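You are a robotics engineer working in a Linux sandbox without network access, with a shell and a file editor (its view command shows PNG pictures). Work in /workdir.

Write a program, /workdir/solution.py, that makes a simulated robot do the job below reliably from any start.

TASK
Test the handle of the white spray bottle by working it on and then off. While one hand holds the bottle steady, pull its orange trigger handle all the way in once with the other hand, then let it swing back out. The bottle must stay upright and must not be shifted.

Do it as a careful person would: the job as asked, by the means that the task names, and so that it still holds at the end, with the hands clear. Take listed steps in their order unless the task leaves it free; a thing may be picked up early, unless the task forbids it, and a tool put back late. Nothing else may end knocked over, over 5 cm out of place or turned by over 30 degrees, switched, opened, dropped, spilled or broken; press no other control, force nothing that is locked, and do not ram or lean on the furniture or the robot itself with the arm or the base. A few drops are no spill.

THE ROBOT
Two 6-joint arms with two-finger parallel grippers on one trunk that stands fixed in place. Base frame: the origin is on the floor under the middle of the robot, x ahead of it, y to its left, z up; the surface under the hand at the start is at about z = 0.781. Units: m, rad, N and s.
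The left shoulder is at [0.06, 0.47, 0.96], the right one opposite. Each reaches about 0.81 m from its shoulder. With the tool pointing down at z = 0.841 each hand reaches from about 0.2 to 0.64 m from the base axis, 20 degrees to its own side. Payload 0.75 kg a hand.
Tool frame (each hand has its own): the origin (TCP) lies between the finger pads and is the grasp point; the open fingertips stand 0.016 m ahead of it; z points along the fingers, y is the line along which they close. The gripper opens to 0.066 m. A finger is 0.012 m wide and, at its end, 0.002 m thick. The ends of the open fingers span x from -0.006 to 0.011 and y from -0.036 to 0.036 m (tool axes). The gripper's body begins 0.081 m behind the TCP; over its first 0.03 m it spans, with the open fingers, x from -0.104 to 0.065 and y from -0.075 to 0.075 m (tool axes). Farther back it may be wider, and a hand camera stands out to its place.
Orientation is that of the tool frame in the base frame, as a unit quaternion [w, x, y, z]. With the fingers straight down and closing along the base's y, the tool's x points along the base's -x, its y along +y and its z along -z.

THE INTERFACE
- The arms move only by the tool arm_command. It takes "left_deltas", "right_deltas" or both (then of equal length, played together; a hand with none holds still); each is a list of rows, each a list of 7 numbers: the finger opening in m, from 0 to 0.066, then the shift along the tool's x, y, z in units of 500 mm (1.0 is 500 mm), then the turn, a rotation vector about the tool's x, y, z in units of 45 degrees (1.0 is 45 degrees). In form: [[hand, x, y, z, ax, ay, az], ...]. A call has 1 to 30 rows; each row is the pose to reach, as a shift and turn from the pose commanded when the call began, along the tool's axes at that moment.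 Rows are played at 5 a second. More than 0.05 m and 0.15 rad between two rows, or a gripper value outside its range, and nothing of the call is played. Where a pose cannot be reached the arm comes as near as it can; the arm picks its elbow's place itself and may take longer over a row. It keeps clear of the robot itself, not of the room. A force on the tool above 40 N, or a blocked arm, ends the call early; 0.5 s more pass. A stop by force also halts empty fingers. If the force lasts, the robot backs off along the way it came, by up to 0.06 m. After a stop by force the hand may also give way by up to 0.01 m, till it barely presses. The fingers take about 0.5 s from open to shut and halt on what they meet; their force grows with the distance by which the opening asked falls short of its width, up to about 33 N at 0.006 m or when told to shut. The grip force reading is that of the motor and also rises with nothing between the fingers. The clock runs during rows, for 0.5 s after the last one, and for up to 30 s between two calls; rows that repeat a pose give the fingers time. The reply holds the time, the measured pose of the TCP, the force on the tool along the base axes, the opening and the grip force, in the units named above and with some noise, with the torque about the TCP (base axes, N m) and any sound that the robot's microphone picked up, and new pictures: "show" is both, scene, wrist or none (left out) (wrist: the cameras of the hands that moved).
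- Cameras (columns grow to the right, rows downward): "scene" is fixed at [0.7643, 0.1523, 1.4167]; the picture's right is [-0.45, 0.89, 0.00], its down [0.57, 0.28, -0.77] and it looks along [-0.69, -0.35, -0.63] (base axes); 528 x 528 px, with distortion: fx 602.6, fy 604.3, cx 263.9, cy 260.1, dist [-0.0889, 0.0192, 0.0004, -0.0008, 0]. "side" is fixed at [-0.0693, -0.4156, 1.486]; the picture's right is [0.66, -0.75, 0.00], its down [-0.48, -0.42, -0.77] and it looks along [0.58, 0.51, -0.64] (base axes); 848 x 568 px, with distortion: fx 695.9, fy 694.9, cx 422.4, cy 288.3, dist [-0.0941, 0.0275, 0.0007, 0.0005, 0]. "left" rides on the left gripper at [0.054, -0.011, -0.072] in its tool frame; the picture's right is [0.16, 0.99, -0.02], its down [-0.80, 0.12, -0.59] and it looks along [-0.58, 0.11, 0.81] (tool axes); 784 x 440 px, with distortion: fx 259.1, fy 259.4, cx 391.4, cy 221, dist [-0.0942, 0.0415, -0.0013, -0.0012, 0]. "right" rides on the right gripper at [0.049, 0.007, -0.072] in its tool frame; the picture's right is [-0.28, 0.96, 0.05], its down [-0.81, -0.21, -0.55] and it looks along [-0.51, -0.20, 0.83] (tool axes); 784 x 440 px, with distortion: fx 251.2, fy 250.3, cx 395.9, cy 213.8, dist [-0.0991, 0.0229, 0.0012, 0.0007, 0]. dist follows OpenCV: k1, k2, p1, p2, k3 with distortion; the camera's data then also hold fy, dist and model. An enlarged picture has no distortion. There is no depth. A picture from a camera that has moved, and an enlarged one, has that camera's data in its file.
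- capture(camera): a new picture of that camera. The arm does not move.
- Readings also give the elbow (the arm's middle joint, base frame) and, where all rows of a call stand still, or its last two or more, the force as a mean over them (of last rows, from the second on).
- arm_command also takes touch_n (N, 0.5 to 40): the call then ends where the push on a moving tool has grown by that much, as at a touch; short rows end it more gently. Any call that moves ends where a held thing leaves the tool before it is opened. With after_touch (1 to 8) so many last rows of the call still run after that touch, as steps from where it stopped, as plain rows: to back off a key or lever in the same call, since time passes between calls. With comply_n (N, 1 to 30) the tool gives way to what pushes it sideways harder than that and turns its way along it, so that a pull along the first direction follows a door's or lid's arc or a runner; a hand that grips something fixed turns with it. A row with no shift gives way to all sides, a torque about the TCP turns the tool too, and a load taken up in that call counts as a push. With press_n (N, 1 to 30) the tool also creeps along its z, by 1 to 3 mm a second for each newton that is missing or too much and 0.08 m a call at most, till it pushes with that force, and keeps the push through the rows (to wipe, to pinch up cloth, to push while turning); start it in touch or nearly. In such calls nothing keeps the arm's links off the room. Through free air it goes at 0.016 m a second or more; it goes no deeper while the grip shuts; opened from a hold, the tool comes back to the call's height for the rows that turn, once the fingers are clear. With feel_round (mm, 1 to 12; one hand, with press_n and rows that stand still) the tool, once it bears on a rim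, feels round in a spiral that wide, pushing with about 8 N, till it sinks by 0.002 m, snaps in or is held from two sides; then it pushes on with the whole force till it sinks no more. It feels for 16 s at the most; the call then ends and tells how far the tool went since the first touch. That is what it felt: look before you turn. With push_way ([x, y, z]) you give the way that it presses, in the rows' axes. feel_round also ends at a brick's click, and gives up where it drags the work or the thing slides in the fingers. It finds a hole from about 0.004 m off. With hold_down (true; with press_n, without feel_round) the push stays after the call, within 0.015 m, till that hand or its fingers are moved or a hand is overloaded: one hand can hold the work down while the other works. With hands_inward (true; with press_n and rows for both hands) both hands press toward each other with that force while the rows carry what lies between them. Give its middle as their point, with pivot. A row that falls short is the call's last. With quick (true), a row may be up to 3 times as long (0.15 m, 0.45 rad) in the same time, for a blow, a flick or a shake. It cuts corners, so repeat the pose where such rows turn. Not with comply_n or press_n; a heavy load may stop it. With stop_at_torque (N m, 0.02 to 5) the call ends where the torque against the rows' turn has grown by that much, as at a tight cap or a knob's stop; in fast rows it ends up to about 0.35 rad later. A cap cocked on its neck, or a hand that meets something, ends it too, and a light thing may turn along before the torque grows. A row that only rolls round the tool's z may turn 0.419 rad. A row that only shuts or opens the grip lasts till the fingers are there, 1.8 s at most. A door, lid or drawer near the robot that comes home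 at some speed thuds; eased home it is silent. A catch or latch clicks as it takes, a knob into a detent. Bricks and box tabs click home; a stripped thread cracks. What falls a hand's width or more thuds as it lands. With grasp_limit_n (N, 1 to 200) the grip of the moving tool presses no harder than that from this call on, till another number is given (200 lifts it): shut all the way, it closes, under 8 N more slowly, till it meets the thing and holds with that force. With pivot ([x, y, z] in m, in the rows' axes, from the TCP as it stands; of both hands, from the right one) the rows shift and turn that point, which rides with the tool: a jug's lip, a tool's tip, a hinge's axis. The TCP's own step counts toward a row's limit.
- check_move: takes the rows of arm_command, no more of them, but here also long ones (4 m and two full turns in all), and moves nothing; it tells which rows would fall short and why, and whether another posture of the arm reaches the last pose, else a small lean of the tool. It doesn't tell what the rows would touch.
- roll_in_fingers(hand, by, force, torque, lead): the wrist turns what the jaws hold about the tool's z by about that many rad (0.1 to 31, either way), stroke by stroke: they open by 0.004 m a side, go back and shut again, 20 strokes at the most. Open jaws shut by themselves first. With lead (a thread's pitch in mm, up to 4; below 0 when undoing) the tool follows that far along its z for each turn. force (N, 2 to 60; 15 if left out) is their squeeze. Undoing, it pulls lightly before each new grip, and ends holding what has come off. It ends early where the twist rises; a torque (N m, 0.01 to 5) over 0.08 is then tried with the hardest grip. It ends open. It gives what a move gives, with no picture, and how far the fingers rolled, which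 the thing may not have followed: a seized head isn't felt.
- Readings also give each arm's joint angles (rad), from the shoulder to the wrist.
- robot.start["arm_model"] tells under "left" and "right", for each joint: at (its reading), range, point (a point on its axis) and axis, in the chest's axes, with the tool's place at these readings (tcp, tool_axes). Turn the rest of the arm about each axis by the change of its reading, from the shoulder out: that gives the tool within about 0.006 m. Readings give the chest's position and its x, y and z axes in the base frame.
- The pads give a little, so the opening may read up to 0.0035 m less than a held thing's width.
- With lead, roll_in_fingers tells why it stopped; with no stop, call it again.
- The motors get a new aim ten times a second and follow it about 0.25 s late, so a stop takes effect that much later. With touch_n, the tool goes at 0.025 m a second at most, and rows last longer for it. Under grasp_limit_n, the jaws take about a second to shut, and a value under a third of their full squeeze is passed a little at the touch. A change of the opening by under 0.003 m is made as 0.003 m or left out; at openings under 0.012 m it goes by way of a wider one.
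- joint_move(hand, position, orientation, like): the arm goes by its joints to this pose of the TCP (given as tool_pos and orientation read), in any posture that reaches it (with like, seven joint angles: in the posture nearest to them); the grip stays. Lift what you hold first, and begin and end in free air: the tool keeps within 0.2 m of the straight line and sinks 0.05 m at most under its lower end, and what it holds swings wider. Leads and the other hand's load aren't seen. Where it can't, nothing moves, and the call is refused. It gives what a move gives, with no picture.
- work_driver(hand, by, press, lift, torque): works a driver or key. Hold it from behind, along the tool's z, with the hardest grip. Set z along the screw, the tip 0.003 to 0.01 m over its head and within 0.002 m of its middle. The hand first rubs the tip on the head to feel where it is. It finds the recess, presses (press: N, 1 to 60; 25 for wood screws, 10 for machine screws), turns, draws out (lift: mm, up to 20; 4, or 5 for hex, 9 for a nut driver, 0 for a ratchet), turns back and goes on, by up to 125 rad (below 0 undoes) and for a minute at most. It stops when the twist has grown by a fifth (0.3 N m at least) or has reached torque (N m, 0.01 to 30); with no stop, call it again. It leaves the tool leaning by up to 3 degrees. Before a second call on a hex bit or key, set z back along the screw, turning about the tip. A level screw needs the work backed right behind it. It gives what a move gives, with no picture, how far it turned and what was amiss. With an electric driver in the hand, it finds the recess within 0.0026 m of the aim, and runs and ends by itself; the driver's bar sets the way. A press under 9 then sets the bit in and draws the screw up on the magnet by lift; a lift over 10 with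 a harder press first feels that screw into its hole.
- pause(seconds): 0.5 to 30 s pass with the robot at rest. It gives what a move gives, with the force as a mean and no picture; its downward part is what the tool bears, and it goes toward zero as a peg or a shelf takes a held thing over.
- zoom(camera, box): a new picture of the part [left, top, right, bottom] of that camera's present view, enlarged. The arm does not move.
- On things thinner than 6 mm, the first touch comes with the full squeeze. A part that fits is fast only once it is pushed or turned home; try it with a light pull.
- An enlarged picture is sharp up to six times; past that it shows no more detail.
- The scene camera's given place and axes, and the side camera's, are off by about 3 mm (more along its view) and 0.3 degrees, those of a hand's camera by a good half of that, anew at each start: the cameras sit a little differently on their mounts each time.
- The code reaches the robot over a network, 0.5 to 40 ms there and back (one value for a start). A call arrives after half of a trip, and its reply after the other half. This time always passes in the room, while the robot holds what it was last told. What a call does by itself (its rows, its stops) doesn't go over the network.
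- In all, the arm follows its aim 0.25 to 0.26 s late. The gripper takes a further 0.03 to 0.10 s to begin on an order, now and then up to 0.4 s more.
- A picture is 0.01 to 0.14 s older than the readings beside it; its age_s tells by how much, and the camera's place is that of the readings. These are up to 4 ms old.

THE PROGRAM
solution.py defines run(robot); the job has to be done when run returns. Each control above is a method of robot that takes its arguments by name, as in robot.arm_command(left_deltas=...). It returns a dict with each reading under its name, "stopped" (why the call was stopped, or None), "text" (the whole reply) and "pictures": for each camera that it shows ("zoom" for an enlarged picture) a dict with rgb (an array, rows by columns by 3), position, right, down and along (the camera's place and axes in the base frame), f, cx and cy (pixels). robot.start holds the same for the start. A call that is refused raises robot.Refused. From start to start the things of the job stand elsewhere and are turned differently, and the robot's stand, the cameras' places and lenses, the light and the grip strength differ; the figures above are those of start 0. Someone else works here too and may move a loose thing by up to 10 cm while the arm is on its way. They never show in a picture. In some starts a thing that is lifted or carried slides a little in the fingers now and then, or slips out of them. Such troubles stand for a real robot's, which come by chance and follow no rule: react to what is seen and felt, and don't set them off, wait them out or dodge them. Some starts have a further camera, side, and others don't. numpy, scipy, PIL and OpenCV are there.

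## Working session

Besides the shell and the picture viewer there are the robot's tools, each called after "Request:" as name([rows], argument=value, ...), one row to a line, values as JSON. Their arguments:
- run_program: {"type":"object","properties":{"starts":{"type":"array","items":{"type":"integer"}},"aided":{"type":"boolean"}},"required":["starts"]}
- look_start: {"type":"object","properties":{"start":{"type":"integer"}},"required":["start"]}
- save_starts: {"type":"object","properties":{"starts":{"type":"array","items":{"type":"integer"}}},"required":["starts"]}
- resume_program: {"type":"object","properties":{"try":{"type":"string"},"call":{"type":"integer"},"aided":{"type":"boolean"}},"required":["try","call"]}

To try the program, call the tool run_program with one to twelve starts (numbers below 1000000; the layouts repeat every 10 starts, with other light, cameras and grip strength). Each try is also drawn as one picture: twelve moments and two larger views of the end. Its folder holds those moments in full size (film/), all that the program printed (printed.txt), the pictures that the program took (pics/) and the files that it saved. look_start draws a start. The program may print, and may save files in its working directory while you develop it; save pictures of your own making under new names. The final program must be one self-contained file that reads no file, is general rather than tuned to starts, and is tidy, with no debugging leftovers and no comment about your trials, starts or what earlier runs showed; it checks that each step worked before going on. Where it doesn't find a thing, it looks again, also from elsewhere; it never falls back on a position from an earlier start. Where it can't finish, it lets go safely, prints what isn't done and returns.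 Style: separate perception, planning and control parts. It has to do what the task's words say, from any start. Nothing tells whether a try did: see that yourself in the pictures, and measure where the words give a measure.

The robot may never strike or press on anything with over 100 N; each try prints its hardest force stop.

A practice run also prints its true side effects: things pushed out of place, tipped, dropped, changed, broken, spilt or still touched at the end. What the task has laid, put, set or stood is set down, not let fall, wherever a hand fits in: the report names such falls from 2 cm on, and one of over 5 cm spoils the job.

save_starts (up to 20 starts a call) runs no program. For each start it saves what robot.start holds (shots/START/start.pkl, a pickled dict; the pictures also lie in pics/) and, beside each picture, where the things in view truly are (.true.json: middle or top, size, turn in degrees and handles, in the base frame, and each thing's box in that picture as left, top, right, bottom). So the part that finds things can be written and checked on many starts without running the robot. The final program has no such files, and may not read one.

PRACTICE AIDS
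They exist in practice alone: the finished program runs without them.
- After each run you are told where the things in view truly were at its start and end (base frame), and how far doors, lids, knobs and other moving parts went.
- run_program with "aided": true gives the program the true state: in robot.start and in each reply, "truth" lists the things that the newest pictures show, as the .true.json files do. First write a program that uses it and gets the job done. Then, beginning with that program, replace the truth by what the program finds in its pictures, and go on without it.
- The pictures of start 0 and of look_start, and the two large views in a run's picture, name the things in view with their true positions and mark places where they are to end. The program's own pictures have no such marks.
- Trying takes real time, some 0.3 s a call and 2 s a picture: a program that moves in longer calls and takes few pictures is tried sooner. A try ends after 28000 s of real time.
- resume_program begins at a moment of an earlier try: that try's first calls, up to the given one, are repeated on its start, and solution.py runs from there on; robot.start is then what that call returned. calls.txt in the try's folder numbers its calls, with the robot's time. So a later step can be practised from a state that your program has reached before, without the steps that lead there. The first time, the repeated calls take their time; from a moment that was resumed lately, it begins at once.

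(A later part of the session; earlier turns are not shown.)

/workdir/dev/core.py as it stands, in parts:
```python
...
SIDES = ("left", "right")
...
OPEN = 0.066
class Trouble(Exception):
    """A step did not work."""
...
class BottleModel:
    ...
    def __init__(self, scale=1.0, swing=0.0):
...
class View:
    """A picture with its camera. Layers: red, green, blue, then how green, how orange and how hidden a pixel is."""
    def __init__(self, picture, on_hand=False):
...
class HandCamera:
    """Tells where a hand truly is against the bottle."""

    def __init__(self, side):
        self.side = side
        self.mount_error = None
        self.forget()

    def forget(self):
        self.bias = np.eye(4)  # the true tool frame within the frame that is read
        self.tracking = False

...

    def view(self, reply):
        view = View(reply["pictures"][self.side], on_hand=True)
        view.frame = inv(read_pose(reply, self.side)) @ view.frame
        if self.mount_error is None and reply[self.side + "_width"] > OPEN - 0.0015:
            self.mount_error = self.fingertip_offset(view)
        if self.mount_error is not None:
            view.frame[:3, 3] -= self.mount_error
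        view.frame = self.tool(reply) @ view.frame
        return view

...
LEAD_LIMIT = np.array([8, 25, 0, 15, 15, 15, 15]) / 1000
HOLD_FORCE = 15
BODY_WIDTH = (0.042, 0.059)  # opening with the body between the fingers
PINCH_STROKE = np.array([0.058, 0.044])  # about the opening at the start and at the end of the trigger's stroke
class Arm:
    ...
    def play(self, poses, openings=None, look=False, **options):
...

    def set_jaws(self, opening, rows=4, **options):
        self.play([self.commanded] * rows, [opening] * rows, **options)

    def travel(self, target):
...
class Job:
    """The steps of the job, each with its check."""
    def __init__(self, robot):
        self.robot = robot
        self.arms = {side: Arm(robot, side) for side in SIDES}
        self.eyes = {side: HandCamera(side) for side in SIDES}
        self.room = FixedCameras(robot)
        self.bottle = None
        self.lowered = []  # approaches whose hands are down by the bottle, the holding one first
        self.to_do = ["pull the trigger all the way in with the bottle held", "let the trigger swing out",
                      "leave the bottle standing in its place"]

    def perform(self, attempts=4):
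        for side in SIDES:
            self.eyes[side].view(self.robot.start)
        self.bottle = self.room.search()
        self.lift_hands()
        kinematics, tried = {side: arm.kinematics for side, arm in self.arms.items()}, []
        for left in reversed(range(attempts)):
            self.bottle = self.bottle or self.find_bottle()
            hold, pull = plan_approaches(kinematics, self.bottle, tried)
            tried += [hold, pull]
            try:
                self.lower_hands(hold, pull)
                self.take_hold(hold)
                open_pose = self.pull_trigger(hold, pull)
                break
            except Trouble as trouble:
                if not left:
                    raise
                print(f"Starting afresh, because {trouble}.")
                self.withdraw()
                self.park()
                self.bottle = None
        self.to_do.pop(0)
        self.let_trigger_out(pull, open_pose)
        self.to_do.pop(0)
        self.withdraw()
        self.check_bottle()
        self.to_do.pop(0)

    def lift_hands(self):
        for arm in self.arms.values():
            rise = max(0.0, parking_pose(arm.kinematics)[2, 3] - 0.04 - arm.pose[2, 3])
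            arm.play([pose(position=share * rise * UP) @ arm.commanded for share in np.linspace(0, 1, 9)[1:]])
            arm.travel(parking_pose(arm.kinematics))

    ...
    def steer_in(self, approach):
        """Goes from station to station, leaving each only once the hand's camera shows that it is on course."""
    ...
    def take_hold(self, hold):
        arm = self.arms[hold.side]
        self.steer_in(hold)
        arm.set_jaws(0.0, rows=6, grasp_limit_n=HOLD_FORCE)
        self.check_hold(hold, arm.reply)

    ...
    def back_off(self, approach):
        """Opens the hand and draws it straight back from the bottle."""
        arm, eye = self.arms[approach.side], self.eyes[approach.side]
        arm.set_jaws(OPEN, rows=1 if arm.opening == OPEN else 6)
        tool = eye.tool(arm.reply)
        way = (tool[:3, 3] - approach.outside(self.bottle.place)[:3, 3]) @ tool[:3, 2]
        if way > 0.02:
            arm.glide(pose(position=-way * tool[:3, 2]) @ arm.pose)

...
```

```bash
cd /workdir && python - <<'E'
s=open('dev/core.py').read()
s=s.replace('''        arm.set_jaws(OPEN, rows=1 if arm.opening == OPEN else 6)
        tool =''','''        arm.let_go()
        tool =''')
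s=s.replace('''    def set_jaws(self, opening, rows=4, **options):
        self.play([self.commanded] * rows, [opening] * rows, **options)
''','''    def grip(self, force):
        self.play([self.commanded] * 6, [0.0] * 6, grasp_limit_n=force)

    def let_go(self):
        """Opens the jaws, and only then lifts the limit on their force."""
        for rows in (3, 6, 10):
            self.play([self.commanded] * rows, [OPEN] * rows)
            if self.width > OPEN - 0.003:
                self.play([self.commanded], grasp_limit_n=NO_GRIP_LIMIT)
                return
        raise Trouble(f"the {self.side} hand doesn't open")
''')
s=s.replace("        arm.set_jaws(0.0, rows=6, grasp_limit_n=HOLD_FORCE)\n","        arm.grip(HOLD_FORCE)\n")
s=s.replace("HOLD_FORCE = 15\n","HOLD_FORCE, NO_GRIP_LIMIT = 15, 200\n")
s=s.replace('''        for side in SIDES:
            self.eyes[side].view(self.robot.start)
''','')
s=s.replace("HandCamera(side) for side","HandCamera(side, robot.start) for side")
s=s.replace('''    def __init__(self, side):
        self.side = side
        self.mount_error = None
        self.forget()
''','''    def __init__(self, side, start):
        self.side = side
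        self.mount_error = None
        self.forget()
        self.view(start)
''')
s=s.replace('''    def view(self, reply):
        view = View(''','''    def view(self, reply):
        """The reply's picture from the camera's true place; the first one with clear fingertips gauges the mount."""
        view = View(''')
s=s.replace('''    def lift_hands(self):
''','''    def lift_hands(self):
        """Takes the hands straight up, since they may start just over the bottle, and then aside."""
''')
open('dev/core.py','w').write(s)
E
grep -n set_jaws dev/core.py; awk 'length>120{print FNR": "length}' dev/core.py
cat > dev/exp4.py <<'E'

_pt = Job.pull_trigger
def _fail_once(s, hold, pull):
    print([(p.side, round(np.degrees(np.arctan2(p.grasp[1, 2], p.grasp[0, 2]))), round(-np.degrees(np.arcsin(p.grasp[2, 2])))) for p in (hold, pull)])
    if not hasattr(s, 'failed'):
        s.failed = True; s.steer_in(pull); a = s.arms[pull.side]; a.play([a.commanded], grasp_limit_n=15); raise Trouble('injected')
    return _pt(s, hold, pull)
Job.pull_trigger = _fail_once
E
cat dev/core.py dev/tail.py dev/exp4.py > solution.py
```

```text
(no output)
```

Request:
run_program(starts=[58,53], aided=true)

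```text
start 58: the program ran to its end; ended at 140 s after 78 calls; force stops 0; side effects: none; picture: runs/012_start58/film.png
truly, at the start (base frame, m): craft cleaner bottle middle [0.493, -0.018, 0.883], turned 57.0 degrees; craft cleaner bottle trigger middle [0.476, -0.044, 0.951], turned to -0.0 degrees (shut 0.0, open 20.0)
truly, at the end (base frame, m): craft cleaner bottle middle [0.492, -0.019, 0.883], turned 58.0 degrees; craft cleaner bottle trigger middle [0.476, -0.046, 0.951], turned to -0.0 degrees (shut 0.0, open 20.0)
truly, parts that move: craft cleaner bottle trigger turns from 0 (shut) to 20 (open) degrees: -0 at the start, -0 to 20 on the way, -0 at the end; banding wheel plate turns from 0 (shut) to 360 (open) degrees: 0 at the start, 0 to 0 on the way, 0 at the end
[('right', 180, 12), ('left', 82, 12)]
Starting afresh, because injected.
[('right', -173, 12), ('left', 90, 12)]
Done: the trigger was pulled in once and has swung back out.

start 53: the program ran to its end; ended at 143 s after 77 calls; force stops 0; side effects: none; picture: runs/012_start53/film.png
truly, at the start (base frame, m): craft cleaner bottle middle [0.526, -0.002, 0.888], turned 22.0 degrees; craft cleaner bottle trigger middle [0.497, -0.014, 0.956], turned to -0.0 degrees (shut 0.0, open 20.0); banding wheel plate middle [0.698, 0.135, 0.816], turned to 0.0 degrees (shut 0.0, open 360.0); banding wheel middle [0.698, 0.135, 0.793], turned -116.0 degrees
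truly, at the end (base frame, m): craft cleaner bottle middle [0.526, -0.003, 0.888], turned 23.0 degrees; craft cleaner bottle trigger middle [0.498, -0.015, 0.956], turned to -0.0 degrees (shut 0.0, open 20.0); banding wheel plate middle [0.698, 0.135, 0.816], turned to 0.0 degrees (shut 0.0, open 360.0); banding wheel middle [0.698, 0.135, 0.793], turned -116.0 degrees
truly, parts that move: craft cleaner bottle trigger turns from 0 (shut) to 20 (open) degrees: -0 at the start, -0 to 20 on the way, -0 at the end; banding wheel plate turns from 0 (shut) to 360 (open) degrees: 0 at the start, 0 to 0 on the way, 0 at the end; craft dryer switch slides from 0 (shut) to 12 (open) mm: 0 at the start, 0 to 0 on the way, 0 at the end
[('right', 180, 12), ('left', 82, 12)]
Starting afresh, because injected.
[('right', -173, 12), ('left', 90, 12)]
Done: the trigger was pulled in once and has swung back out.
```

```bash
cd /workdir && cp dev/core.py solution.py; cp dev/core.py dev/core_v4.py; python dev/rep.py 012
```

```text
012_start53 n77 t142 minfit 0.73/0.65 | 24 HOLD r w50.2 g13: c0,0,0 p0,0,0 y0 t0 T-0 | 60 HOLD r w50.9 g13: c0,0,0 p0,0,0 y0 t0 T-0 | 66 SQ w43.9 g32 click sw20.0: c0,0,1 p-1,1,0 y0 t0 T20 | 67 OPEN sw0.0: c0,0,1 p-2,1,0 y1 t0 T-0 | END c0,1,0 p0,1,0 y1 t0 T-0
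012_start58 n78 t139 minfit 0.71/0.54 | 24 HOLD r w50.1 g13: c1,-1,0 p0,-1,0 y0 t0 T-0 | 59: c1,-1,0 p-1,-1,0 y0 t0 T-0 | 60 HOLD r w50.8 g12: c1,-1,0 p0,-1,0 y0 t0 T-0 | 67 SQ w45.3 g32 click sw19.0: c1,0,0 p0,0,0 y0 t0 T20 | 68 OPEN sw0.0: c1,-1,1 p-2,0,1 y1 t1 T-0 | END c1,0,0 p1,1,0 y1 t0 T-0
```

```bash
cd /workdir && cmp solution.py dev/core.py && wc -l solution.py && cat solution.py
```

```text
1004 solution.py
"""Tests the trigger of a spray bottle.

One hand holds the bottle's body. The other comes in from the side, sets one finger behind the neck and
one on the trigger, squeezes once and opens again. The fixed cameras find the bottle; each hand is then
steered in by its own camera, since the arms' readings are too coarse for that.
"""
from dataclasses import dataclass
from itertools import product

import cv2
import numpy as np
from scipy.spatial import ConvexHull, cKDTree
from scipy.spatial.transform import Rotation

SIDES = ("left", "right")
UP = np.array([0.0, 0.0, 1.0])
OPEN = 0.066


class Trouble(Exception):
    """A step did not work."""


# ---------------------------------------------------------------------------------------------------------
# Geometry
# ---------------------------------------------------------------------------------------------------------

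def rot(vector):
    return Rotation.from_rotvec(vector).as_matrix()


def rotvec(frame):
    return Rotation.from_matrix(frame[:3, :3]).as_rotvec()


def pose(rotation=np.eye(3), position=(0, 0, 0)):
    frame = np.eye(4)
    frame[:3, :3], frame[:3, 3] = rotation, position
    return frame


def inv(frame):
    return pose(frame[:3, :3].T, -frame[:3, 3] @ frame[:3, :3])


def turn_about(vector, point):
    turn = rot(vector)
    return pose(turn, point - turn @ point)


def carry(frame, points):
    return np.asarray(points) @ frame[:3, :3].T + frame[:3, 3]


def apart(first, second):
    """Distance and angle between two frames."""
    change = inv(first) @ second
    return np.linalg.norm(change[:3, 3]), np.linalg.norm(rotvec(change))


def unit(vectors):
    return vectors / np.linalg.norm(vectors, axis=-1, keepdims=True)


def wrap(angle):
    return (angle + np.pi) % (2 * np.pi) - np.pi


def ramp(value, zero, one):
    return np.clip((value - zero) / (one - zero), 0, 1)


def read_pose(reply, side):
    w, x, y, z = reply[side + "_orientation"]
    return pose(Rotation.from_quat([x, y, z, w]).as_matrix(), reply[side + "_tool_pos"])


# ---------------------------------------------------------------------------------------------------------
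# Perception
# ---------------------------------------------------------------------------------------------------------

NONE, WHITE, GREEN, ORANGE = range(4)

# The bottle's shape in mm. Its frame: origin under the neck at the foot, x toward the nozzle, z up.
# Round parts: (z, radius). Body: (z, half length, half width, superellipse power).
# Flat parts: corners (x, z, half width). Labels, on +y and -y: (half length, bottom, top).
SHAPE = {
    "collar": [[160.0, 16.4], [177.7, 16.4]],
    "stem": [[177.7, 11.0], [190.1, 11.0]],
    "neck": [[134.6, 13.6], [160.0, 13.6]],
    "body": [[0.0, 37.5, 23.7, 2.7], [4.6, 41.3, 26.0, 2.7], [75.2, 41.3, 26.0, 2.7], [91.6, 36.7, 22.8, 2.7],
             [134.6, 13.6, 13.6, 2.0]],
    "nozzle": [[44.7, 203.7, 7.4], [57.4, 203.7, 7.4], [57.4, 218.5, 7.4], [44.7, 218.5, 7.4]],
    "head": [[43.4, 221.2, 10.8], [44.2, 200.7, 10.8], [12.6, 190.7, 10.8], [-15.6, 188.7, 10.8],
             [-31.1, 210.5, 10.8], [-23.3, 217.7, 10.8]],
    "tail": [[-15.6, 188.7, 10.8], [-33.4, 177.1, 10.8], [-39.6, 181.2, 10.8], [-33.1, 205.1, 10.8],
             [-31.1, 210.5, 10.8]],
    "trigger_top": [[31.4, 196.1, 6.4], [39.6, 199.2, 6.4], [46.5, 171.6, 6.4], [39.6, 173.8, 6.4]],
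    "trigger_end": [[46.5, 171.6, 6.4], [39.6, 173.8, 6.4], [38.6, 152.4, 6.4], [43.5, 153.0, 6.4]],
    "labels": [[38.7, 7.9, 70.3], [35.9, 10.8, 60.9]],
}
TRIGGER = ("trigger_top", "trigger_end")
TRIGGER_PIVOT = np.array([0.033, 0.0, 0.203])
TRIGGER_STROKE = np.radians(20)
COLLAR = np.array([0.0, 0.0, 0.169])
PALE_LEVEL = 165  # pictures are scaled so that walls and table come out about this grey
ROUGH_SURFACE_Z = 0.78  # only seeds the search; the fit finds the height
# Outline of one open fingertip in the tool frame, as the hand's camera sees it.
FINGERTIP = np.array([[-12.2, 36.4, -15], [-0.9, 33.3, 16], [7.5, 33.3, 16], [8.6, 36.3, 16], [14.9, 49.6, -15]]) / 1000


def ring(height, a, b, power):
    angles = np.linspace(0, 2 * np.pi, 32, endpoint=False)
    circle = np.column_stack([np.cos(angles), np.sin(angles)])
    return np.column_stack([np.sign(circle) * abs(circle) ** (2 / power) * [a, b], np.full(32, height)])


def shape_points(shape, swing):
    """The corners of each part in m, with the trigger swung in by an angle."""
    parts = {"body": np.vstack([ring(*row) for row in shape["body"]])}
    for name in ("collar", "stem", "neck"):
        parts[name] = np.vstack([ring(z, r, r, 2) for z, r in shape[name]])
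    for name in ("nozzle", "head", "tail") + TRIGGER:
        parts[name] = np.array([[x, side * half, z] for x, z, half in shape[name] for side in (1, -1)])
    _, a, b, power = shape["body"][1]
    for name, side, (half, low, high) in zip(("front_label", "back_label"), (1, -1), shape["labels"]):
        x = half * np.sin(np.linspace(-1.2, 1.2, 13)) / np.sin(1.2)
        y = side * b * (1 - abs(x / a) ** power) ** (1 / power)
        rims = [np.column_stack([x, y, np.full(len(x), z)]) for z in (low, high)]
        parts[name] = np.vstack([rims[0], rims[1][::-1]])[::side]
    parts = {name: points / 1000 for name, points in parts.items()}
    for name in TRIGGER:
        parts[name] = carry(turn_about([0, swing, 0], TRIGGER_PIVOT), parts[name])
    return parts


class BottleModel:
    """The bottle as convex parts; tells which colour edges an eye should see."""

    def __init__(self, scale=1.0, swing=0.0):
        self.scale = scale
        self.parts = {name: points * scale for name, points in shape_points(SHAPE, swing).items()}
        self.names = list(self.parts)
        self.colour = np.array([GREEN if "label" in name else WHITE if name in ("body", "neck", "head", "tail")
                                else ORANGE for name in self.names] + [NONE])
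        self.planes = {name: np.unique(ConvexHull(points).equations.round(7), axis=0)
                       for name, points in self.parts.items() if "label" not in name}

    def first_hit(self, eye, points):
        """For the ray through each point: the part that it meets (-1 for none) and where, as a share of the ray."""
        rays = points - eye
        nearest, part = np.full(len(rays), np.inf), np.full(len(rays), -1)
        for name, planes in self.planes.items():
            slope = rays @ planes[:, :3].T + 1e-12
            where = -(planes[:, :3] @ eye + planes[:, 3]) / slope
            enter = np.where(slope < 0, where, -np.inf).max(axis=1)
            leave = np.where(slope > 0, where, np.inf).min(axis=1)
            hit = (enter < leave) & (enter < nearest)
            nearest[hit], part[hit] = enter[hit], self.names.index(name)
        return part, nearest

    def rims(self, eye, spacing):
        """Points along the silhouette of every part, hidden or not, with their tangents and parts."""
        ahead = unit(0.7 * COLLAR - eye)
        across = np.cross(ahead, UP)
        screen = np.array([across, np.cross(ahead, across)])
        points, tangents, parts = [], [], []
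        for index, (name, corners) in enumerate(self.parts.items()):
            if name in self.planes:
                rays = corners - eye
                corners = corners[ConvexHull(rays @ screen.T / (rays @ ahead)[:, None]).vertices]
            sides = np.roll(corners, -1, axis=0) - corners
            lengths = np.linalg.norm(sides, axis=1)
            ends = np.cumsum(lengths)
            along = np.arange(spacing / 2, ends[-1], spacing * (1 if self.colour[index] == ORANGE else 2))
            k = np.searchsorted(ends, along)
            points.append(corners[k] + (1 - (ends[k] - along) / lengths[k])[:, None] * sides[k])
            tangents.append(sides[k])
            parts.append(np.full(len(k), index))
        return np.vstack(points), np.vstack(tangents), np.concatenate(parts)

    def outline(self, eye, spacing):
        """The visible edge points, their outward directions and the parts that give them their colour."""
        points, tangents, part = self.rims(eye, spacing)
        outward = unit(np.cross(tangents, points - eye))
        inner, _ = self.first_hit(eye, points - 0.8 * spacing * outward)
        outer, _ = self.first_hit(eye, points + 0.8 * spacing * outward)
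        _, depth = self.first_hit(eye, points - 0.0001 * outward)
        own, other = self.colour[part], self.colour[outer]
        buried = (1 - depth) * np.linalg.norm(points - eye, axis=1)
        keep = np.where(own == GREEN, (buried < 0.001) & (inner == 0) & (outer == 0),
                        (buried < 0.006) & (inner == part) & (own != other))
        outward[other > own] *= -1
        return points[keep], outward[keep], np.where(other > own, outer, part)[keep]


class View:
    """A picture with its camera. Layers: red, green, blue, then how green, how orange and how hidden a pixel is."""

    def __init__(self, picture, on_hand=False):
        axes = np.column_stack([picture["right"], picture["down"], picture["along"]])
        self.frame = pose(Rotation.from_matrix(axes).as_matrix(), picture["position"])
        self.focal = np.array([picture["f"], picture.get("fy", picture["f"])])
        self.centre = np.array([picture["cx"], picture["cy"]])
        self.dist = np.array(picture.get("dist", np.zeros(5)), float)
        rgb = cv2.GaussianBlur(np.asarray(picture["rgb"], np.float32), (0, 0), 0.8)
        top = rgb.max(axis=2)
        pale = (rgb.min(axis=2) > 0.55 * top) & (top > 0.35 * np.percentile(top, 90))
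        if pale.sum() > 500:
            rgb = rgb * (PALE_LEVEL / np.median(rgb[pale], axis=0))
        r, g, b = np.moveaxis(rgb, 2, 0)
        hue = (g - b) / np.maximum(r - b, 1)
        orange = ramp((r - b) / (r + 10), 0.2, 0.75) * ramp(hue, 0.1, 0.2) * ramp(hue, 0.85, 0.72) * ramp(r - b, 15, 35)
        green = ramp((g - np.maximum(r, b)) / (g + 15), 0.06, 0.22) * ramp(g, 20, 35)
        fingers = ramp(rgb.max(axis=2), 62, 42) * (1 - np.maximum(orange, green)) * on_hand
        self.rgb = rgb.astype(np.float32)
        self.marks = np.dstack([green, orange, fingers]).astype(np.float32)
        self.size = np.array(top.shape[::-1])

    @property
    def eye(self):
        return self.frame[:3, 3]

    def project(self, points):
        local = carry(inv(self.frame), points)
        x, y = (local[:, :2] / np.maximum(local[:, 2:], 1e-3)).T
        k1, k2, p1, p2, k3 = self.dist
        r2 = x * x + y * y
        radial = 1 + r2 * (k1 + r2 * (k2 + r2 * k3))
        bent = np.column_stack([x * radial + 2 * p1 * x * y + p2 * (r2 + 2 * x * x),
                                y * radial + p1 * (r2 + 2 * y * y) + 2 * p2 * x * y])
        return bent * self.focal + self.centre

    def ray(self, pixel):
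        bent = (np.asarray(pixel, float) - self.centre) / self.focal
        flat = cv2.undistortPoints(bent.reshape(1, 1, 2), np.eye(3), self.dist).ravel()
        return self.frame[:3, :3] @ unit(np.r_[flat, 1])

    def edges(self, model, place, spacing=0.0015):
        """The model's edges in the picture: points, pixels, outward steps of 1 mm in pixels, and parts."""
        points, outward, part = model.outline(carry(inv(place), self.eye), spacing)
        pixels = self.project(carry(place, points))
        normal = self.project(carry(place, points + 0.001 * outward)) - pixels
        inside = np.all((pixels > 3) & (pixels < self.size - 4), axis=1)
        return points[inside], pixels[inside], normal[inside], part[inside]

    def sample(self, pixels):
        grid = pixels.astype(np.float32)
        return np.dstack([cv2.remap(layers, grid, None, cv2.INTER_LINEAR, borderMode=cv2.BORDER_REPLICATE)
                          for layers in (self.rgb, self.marks)])


@dataclass
class Fit:
    """The bottle's pose by one picture, with the shares of its orange and other edges that were found there."""
    place: np.ndarray
    eye: np.ndarray
    orange: float = 0.0
    other: float = 0.0
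    support: float = 0.0
    shows_top: bool = True

    @property
    def good(self):
        return self.orange > 0.4 and self.other > 0.33 and self.orange + self.other > 1.05

    @property
    def good_up_close(self):
        """Close to the body, the orange parts may be out of the picture."""
        return self.good or (not self.shows_top and self.other > 0.36)


@dataclass
class Bottle:
    place: np.ndarray
    model: BottleModel


def slide_outline(view, model, place, reach_mm):
    """Slides the outline over the picture; gives the best score and the pose that belongs to it."""
    _, pixels, normal, part = view.edges(model, place, spacing=0.003)
    coloured = model.colour[part] > WHITE
    pixels, normal, orange = pixels[coloured], normal[coloured], model.colour[part][coloured] == ORANGE
    if orange.sum() < 8:
        return -np.inf, place
    line = np.arange(-reach_mm, reach_mm + 0.1, 1.5) * np.median(np.linalg.norm(normal[orange], axis=1))
    shifts = np.stack(np.meshgrid(line, line), axis=-1).reshape(-1, 1, 2)
    inner, outer = (view.sample(pixels + mm * normal + shifts) ** 2 for mm in (-2.2, 2.8))
    contrast = inner - outer
    score = np.where(orange, contrast[..., 4] - 0.3 * (1 - inner[..., 5]), 0.5 * contrast[..., 3]).sum(axis=1)
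    middle = pixels[orange].mean(axis=0)
    swing = np.cross(view.ray(middle), view.ray(middle + shifts[score.argmax(), 0]))
    collar = carry(place, COLLAR)
    return score.max(), pose(position=carry(turn_about(swing, view.eye), collar) - collar) @ place


def match_edges(view, pixels, normal, colour, radius):
    """Looks along each normal for an edge of that colour; gives its offset in pixels and its weight."""
    offsets = np.arange(-radius - 3, radius + 3.25, 0.5)
    strip = view.sample(pixels[:, None] + offsets[:, None] * normal[:, None])
    offsets, inner, outer = offsets[6:-6], strip[:, :-12], strip[:, 12:]
    drop = np.maximum(inner - outer, strip[:, 3:-9] - strip[:, 9:-3])
    drop = np.where((colour == ORANGE)[:, None], drop[..., 4], drop[..., 3])
    slope = np.linalg.norm(strip[:, 2:, :3] - strip[:, :-2, :3], axis=2)
    before, here, after = slope[:, 4:-6], slope[:, 5:-5], slope[:, 6:-4]
    steepest = (here * (drop > 0.12)).max(axis=1, keepdims=True).clip(1)
    quality = np.where((colour == WHITE)[:, None], 0.5 * ramp(here, 3, 12) * (inner[..., 3:5].max(axis=2) < 0.35),
                       ramp(drop, 0.12, 0.6) * np.sqrt(here / steepest))
    quality *= (np.maximum(inner[..., 5], outer[..., 5]) < 0.5) & (here >= before) & (here > after)
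    best = (quality * (1 - 0.6 * abs(offsets) / radius)).argmax(axis=1)
    before, here, after, quality = (a[np.arange(len(best)), best] for a in (before, here, after, quality))
    finer = 0.25 * (before - after) / np.minimum(before - 2 * here + after, -1e-6)
    return offsets[best] + np.clip(finer, -0.5, 0.5), quality


def fit_outline(view, model, guess, prior, about, sigma):
    """Refines a guessed pose on the picture's edges. The prior may shift, and turn about a point, by about sigma."""
< truncated lines 320-685 >
...n, high up and well to the arm's own side."""
    shoulder = kinematics.shoulder
    return pose(tool_axes(0, np.pi / 2), shoulder + [ahead, -inward * np.sign(shoulder[1]), 0.19])


def lookout_poses(kinematics):
    """High poses from which the hand's camera overlooks the table, and which free other views."""
    inward = -np.sign(kinematics.shoulder[1])
    return [pose(tool_axes(inward * heading, np.pi / 2), parking_pose(kinematics, ahead, aside)[:3, 3])
            for ahead, aside, heading in ((0.2, 0.2, 0.9), (0.12, 0.33, 0.4), (0.38, 0.1, 1.4))]


# ---------------------------------------------------------------------------------------------------------
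# Control
# ---------------------------------------------------------------------------------------------------------

# Friction and weight: how far each joint's command must lead for it to move down (first row) or up its range.
JOINT_LEAD = np.array([[-4, -40, 0, -12, -7, -9, -5], [3, -4, 0, 3, 7, 5, 5]]) / 1000
JOINT_SLACK = np.array([0.6, 1.5, 1, 2, 3, 3, 4]) / 1000  # smaller errors are left alone
LEAD_LIMIT = np.array([8, 25, 0, 15, 15, 15, 15]) / 1000
HOLD_FORCE, NO_GRIP_LIMIT = 15, 200
BODY_WIDTH = (0.042, 0.059)  # opening with the body between the fingers
PINCH_STROKE = np.array([0.058, 0.044])  # about the opening at the start and at the end of the trigger's stroke


class Arm:
    """Moves one arm and keeps track of what it was told."""

    def __init__(self, robot, side):
        self.robot, self.side = robot, side
        self.kinematics = Kinematics(robot.start, side)
        self.reply = robot.start
        self.commanded = self.pose
        self.opening = OPEN
        self.lead = JOINT_LEAD.copy()

    @property
    def pose(self):
        return read_pose(self.reply, self.side)

    @property
    def joints(self):
        return self.kinematics.inverse(self.pose, np.array(self.reply[self.side + "_joint angles"]))

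    @property
    def width(self):
        return self.reply[self.side + "_width"]

    def finish(self, reply, commanded):
        self.reply, self.commanded = reply, commanded
        if reply["stopped"]:
            self.commanded = self.pose
            raise Trouble(f"the {self.side} arm was stopped: {reply['stopped']}")

    def play(self, poses, openings=None, look=False, **options):
        openings = [self.opening] * len(poses) if openings is None else openings
        steps = [inv(self.commanded) @ frame for frame in poses]
        options[self.side + "_deltas"] = [np.r_[opening, step[:3, 3] / 0.5, rotvec(step) / (np.pi / 4)].tolist()
                                          for opening, step in zip(openings, steps)]
        if look:
            options["show"] = "wrist"
        reply = self.robot.arm_command(**options)
        self.opening = openings[-1]
        self.finish(reply, poses[-1])

    def rest(self, rows=1, look=False):
        self.play([self.commanded] * rows, look=look)

    def grip(self, force):
        self.play([self.commanded] * 6, [0.0] * 6, grasp_limit_n=force)

    def let_go(self):
        """Opens the jaws, and only then lifts the limit on their force."""
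        for rows in (3, 6, 10):
            self.play([self.commanded] * rows, [OPEN] * rows)
            if self.width > OPEN - 0.003:
                self.play([self.commanded], grasp_limit_n=NO_GRIP_LIMIT)
                return
        raise Trouble(f"the {self.side} hand doesn't open")

    def travel(self, target):
        """A long move through free air."""
        x, y, z, w = Rotation.from_matrix(target[:3, :3]).as_quat().tolist()
        self.finish(self.robot.joint_move(hand=self.side, position=target[:3, 3].tolist(), orientation=[w, x, y, z],
                                          like=self.kinematics.inverse(target).tolist()), target)

    def joint_path(self, target, shares):
        """The joints at these shares of the straight way to a pose."""
        first, joints = self.pose, self.joints
        step = inv(first) @ target
        path = [joints]
        for share in shares:
            path.append(self.kinematics.inverse(first @ pose(rot(share * rotvec(step)), share * step[:3, 3]), path[-1]))

    def leads(self, change):
        return np.select([change < -JOINT_SLACK, change > JOINT_SLACK], self.lead, JOINT_LEAD.mean(axis=0))

    def glide(self, target, look=False, pace=0.008):
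        """A short straight move that makes up for the joints' friction and ends with no joint about to slip."""
        distance, angle = apart(self.pose, target)
        count = int(np.clip(np.ceil(max(distance / pace, angle / 0.04)), 1, 25))
        path = self.joint_path(target, np.arange(1, count + 1) / count)
        change = path[-1] - path[0]
        aims = np.vstack([path, path[-1], path[-1]]) + self.leads(change)
        self.play([self.kinematics.forward(aim) for aim in [*aims, path[-1] + JOINT_LEAD.mean(axis=0)]], look=look)
        moved = np.array([change < -JOINT_SLACK, change > JOINT_SLACK])
        learnt = self.lead + 0.6 * moved * (path[-1] - self.joints)
        self.lead = np.clip(learnt, JOINT_LEAD - LEAD_LIMIT, JOINT_LEAD + LEAD_LIMIT)

    def work_jaws(self, opening, target, stroke):
        """Changes the opening gradually; as it passes through the stroke (from, to), the hand moves to a pose."""
        for left in reversed(range(6)):
            openings = np.linspace(min(self.width, OPEN), opening, 2 + int(abs(opening - self.width) / 0.0038))
            progress = ramp(openings, *stroke)
            path = self.joint_path(target, (progress[1:] - progress[0]) / max(1 - progress[0], 0.001))
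            aims = [*(path[1:] + self.leads(path[-1] - path[0])), *[path[-1] + JOINT_LEAD.mean(axis=0)] * 3]
            try:
                self.play([self.kinematics.forward(aim) for aim in aims], [*openings[1:], *[opening] * 3], look=True)
                return
            except Trouble:
                # A lever that gives way between the fingers is reported like a thing that has slipped out.
                if not left or "held thing" not in self.reply["stopped"]:
                    raise


class Job:
    """The steps of the job, each with its check."""

    def __init__(self, robot):
        self.robot = robot
        self.arms = {side: Arm(robot, side) for side in SIDES}
        self.eyes = {side: HandCamera(side, robot.start) for side in SIDES}
        self.room = FixedCameras(robot)
        self.bottle = None
        self.lowered = []  # approaches whose hands are down by the bottle, the holding one first
        self.to_do = ["pull the trigger all the way in with the bottle held", "let the trigger swing out",
                      "leave the bottle standing in its place"]

    def perform(self, attempts=4):
        self.bottle = self.room.search()
        self.lift_hands()
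        kinematics, tried = {side: arm.kinematics for side, arm in self.arms.items()}, []
        for left in reversed(range(attempts)):
            self.bottle = self.bottle or self.find_bottle()
            hold, pull = plan_approaches(kinematics, self.bottle, tried)
            tried += [hold, pull]
            try:
                self.lower_hands(hold, pull)
                self.take_hold(hold)
                open_pose = self.pull_trigger(hold, pull)
                break
            except Trouble as trouble:
                if not left:
                    raise
                print(f"Starting afresh, because {trouble}.")
                self.withdraw()
                self.park()
                self.bottle = None
        self.to_do.pop(0)
        self.let_trigger_out(pull, open_pose)
        self.to_do.pop(0)
        self.withdraw()
        self.check_bottle()
        self.to_do.pop(0)

    def lift_hands(self):
        """Takes the hands straight up, since they may start just over the bottle, and then aside."""
        for arm in self.arms.values():
            rise = max(0.0, parking_pose(arm.kinematics)[2, 3] - 0.04 - arm.pose[2, 3])
            arm.play([pose(position=share * rise * UP) @ arm.commanded for share in np.linspace(0, 1, 9)[1:]])
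            arm.travel(parking_pose(arm.kinematics))

    def find_bottle(self):
        """Searches with the room's cameras, then with the arms moved elsewhere and with the hands' cameras."""
        bottle = self.room.search()
        for lookouts in zip(*(lookout_poses(arm.kinematics) for arm in self.arms.values())):
            if bottle:
                break
            for arm, lookout in zip(self.arms.values(), lookouts):
                arm.travel(lookout)
            bottle = self.room.search()
            for side, arm in self.arms.items():
                if not bottle:
                    arm.rest(2, look=True)
                    self.eyes[side].forget()
                    bottle = self.eyes[side].search(arm.reply)
            self.park()
        if not bottle:
            raise Trouble("no camera shows the spray bottle standing upright")
        return bottle

    def park(self):
        for arm in self.arms.values():
            arm.travel(parking_pose(arm.kinematics))

    def confirm_place(self):
        """Stops if the room's cameras show the bottle somewhere else; the arms may also just hide it."""
        now = self.room.look_at(self.bottle.place) or self.room.search()
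        if now and np.any(np.greater(apart(now.place, self.bottle.place), (0.02, 0.12))):
            raise Trouble("the bottle has been moved")

    def lower_hands(self, hold, pull):
        """Brings both hands down beside the bottle, until each sees it with its own camera."""
        place = self.bottle.place
        for approach in sorted((hold, pull), key=lambda way: -abs(way.overhead(place)[1, 3])):
            self.arms[approach.side].travel(approach.overhead(place))
        for approach in (hold, pull):
            self.confirm_place()
            self.lowered.append(approach)
            self.eyes[approach.side].forget()
            self.arms[approach.side].travel(approach.outside(place))
        self.confirm_place()
        for side in (pull.side, hold.side):
            self.arms[side].rest(2, look=True)
            self.sight(side)

    def sight(self, side):
        """The tool's pose in the bottle's frame, from a second picture if the first won't do."""
        arm, eye = self.arms[side], self.eyes[side]
        try:
            return eye.sight(arm.reply, self.bottle)
        except Trouble:
            arm.rest(look=True)
            return eye.sight(arm.reply, self.bottle, leeway=1.5)

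    def steer_in(self, approach):
        """Goes from station to station, leaving each only once the hand's camera shows that it is on course."""
        arm, eye, place = self.arms[approach.side], self.eyes[approach.side], self.bottle.place
        for back, up, allowed in approach.stations[1:]:
            goal = approach.station(place, back, up)
            for patience in (1, 1, 1, 1, 1.2, 1.2, 1.4, 1.4, 1.6, 1.6):
                arm.glide(goal @ inv(eye.bias), look=True)
                miss = inv(goal) @ place @ self.sight(approach.side)
                if np.all(abs(np.r_[miss[:3, 3], rotvec(miss)]) < patience * np.r_[allowed, 0.05, 0.05, 0.04]):
                    break
            else:
                raise Trouble(f"the {approach.side} hand can't be lined up with the bottle")

    def check_hold(self, hold, reply):
        if not BODY_WIDTH[0] < reply[hold.side + "_width"] / self.bottle.model.scale < BODY_WIDTH[1]:
            raise Trouble(f"the bottle's body isn't between the fingers of the {hold.side} hand")

    def take_hold(self, hold):
        arm = self.arms[hold.side]
        self.steer_in(hold)
        arm.grip(HOLD_FORCE)
        self.check_hold(hold, arm.reply)

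    def pull_trigger(self, hold, pull):
        """Shuts the jaws over neck and trigger, and gives the pose that the hand had while open.

        The hand follows by half the stroke, so that the rear finger stays on the neck without dragging it.
        """
        arm, eye = self.arms[pull.side], self.eyes[pull.side]
        self.steer_in(pull)
        self.check_hold(hold, arm.reply)
        open_pose = arm.pose
        touch, home = self.bottle.model.scale * PINCH_STROKE
        follow = pose(position=[0, np.sign(pull.grasp[0, 1]) * (home - touch) / 2, 0])
        arm.work_jaws(home - 0.014, open_pose @ follow, (touch, home))
        swing = eye.trigger_swing(arm.reply, self.bottle, expected=TRIGGER_STROKE)
        seen_home = swing is not None and swing > 0.85 * TRIGGER_STROKE
        seen_short = swing is not None and swing < 0.75 * TRIGGER_STROKE
        felt_home = -0.006 < arm.width - home < 0.007
        if seen_short or not (seen_home or felt_home):
            raise Trouble("the trigger didn't go all the way in")
        return open_pose

    def let_trigger_out(self, pull, open_pose):
        arm, eye = self.arms[pull.side], self.eyes[pull.side]
        arm.work_jaws(OPEN, open_pose, (arm.width, arm.width + np.ptp(PINCH_STROKE)))
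        for _ in range(3):
            swing = eye.trigger_swing(arm.reply, self.bottle, expected=0.0)
            if swing is not None and swing < 0.2 * TRIGGER_STROKE:
                return
            self.back_off(pull)
            arm.rest(look=True)
        raise Trouble("the trigger wasn't seen to swing back out")

    def back_off(self, approach):
        """Opens the hand and draws it straight back from the bottle."""
        arm, eye = self.arms[approach.side], self.eyes[approach.side]
        arm.let_go()
        tool = eye.tool(arm.reply)
        way = (tool[:3, 3] - approach.outside(self.bottle.place)[:3, 3]) @ tool[:3, 2]
        if way > 0.02:
            arm.glide(pose(position=-way * tool[:3, 2]) @ arm.pose)

    def withdraw(self):
        """Takes the hands away and up, the holding one last."""
        while self.lowered:
            approach = self.lowered.pop()
            self.back_off(approach)
            self.arms[approach.side].travel(approach.overhead(self.bottle.place))

    def check_bottle(self):
        now = self.room.look_at(self.bottle.place)
        if not now:
            self.park()
            now = self.find_bottle()
        if apart(now.place, self.bottle.place)[0] > 0.03:
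            raise Trouble("the bottle isn't where it was")

    def give_up(self):
        """Lets go and clears the bottle as far as that still works."""
        while self.lowered:
            try:
                self.withdraw()
            except (Trouble, self.robot.Refused) as trouble:
                print(f"A hand couldn't be taken fully clear: {trouble}.")


def run(robot):
    job = Job(robot)
    try:
        job.perform()
    except (Trouble, robot.Refused) as trouble:
        job.give_up()
        print(f"Stopped, because {trouble}. Not done: {'; '.join(job.to_do)}.")
    else:
        print("Done: the trigger was pulled in once and has swung back out.")
```

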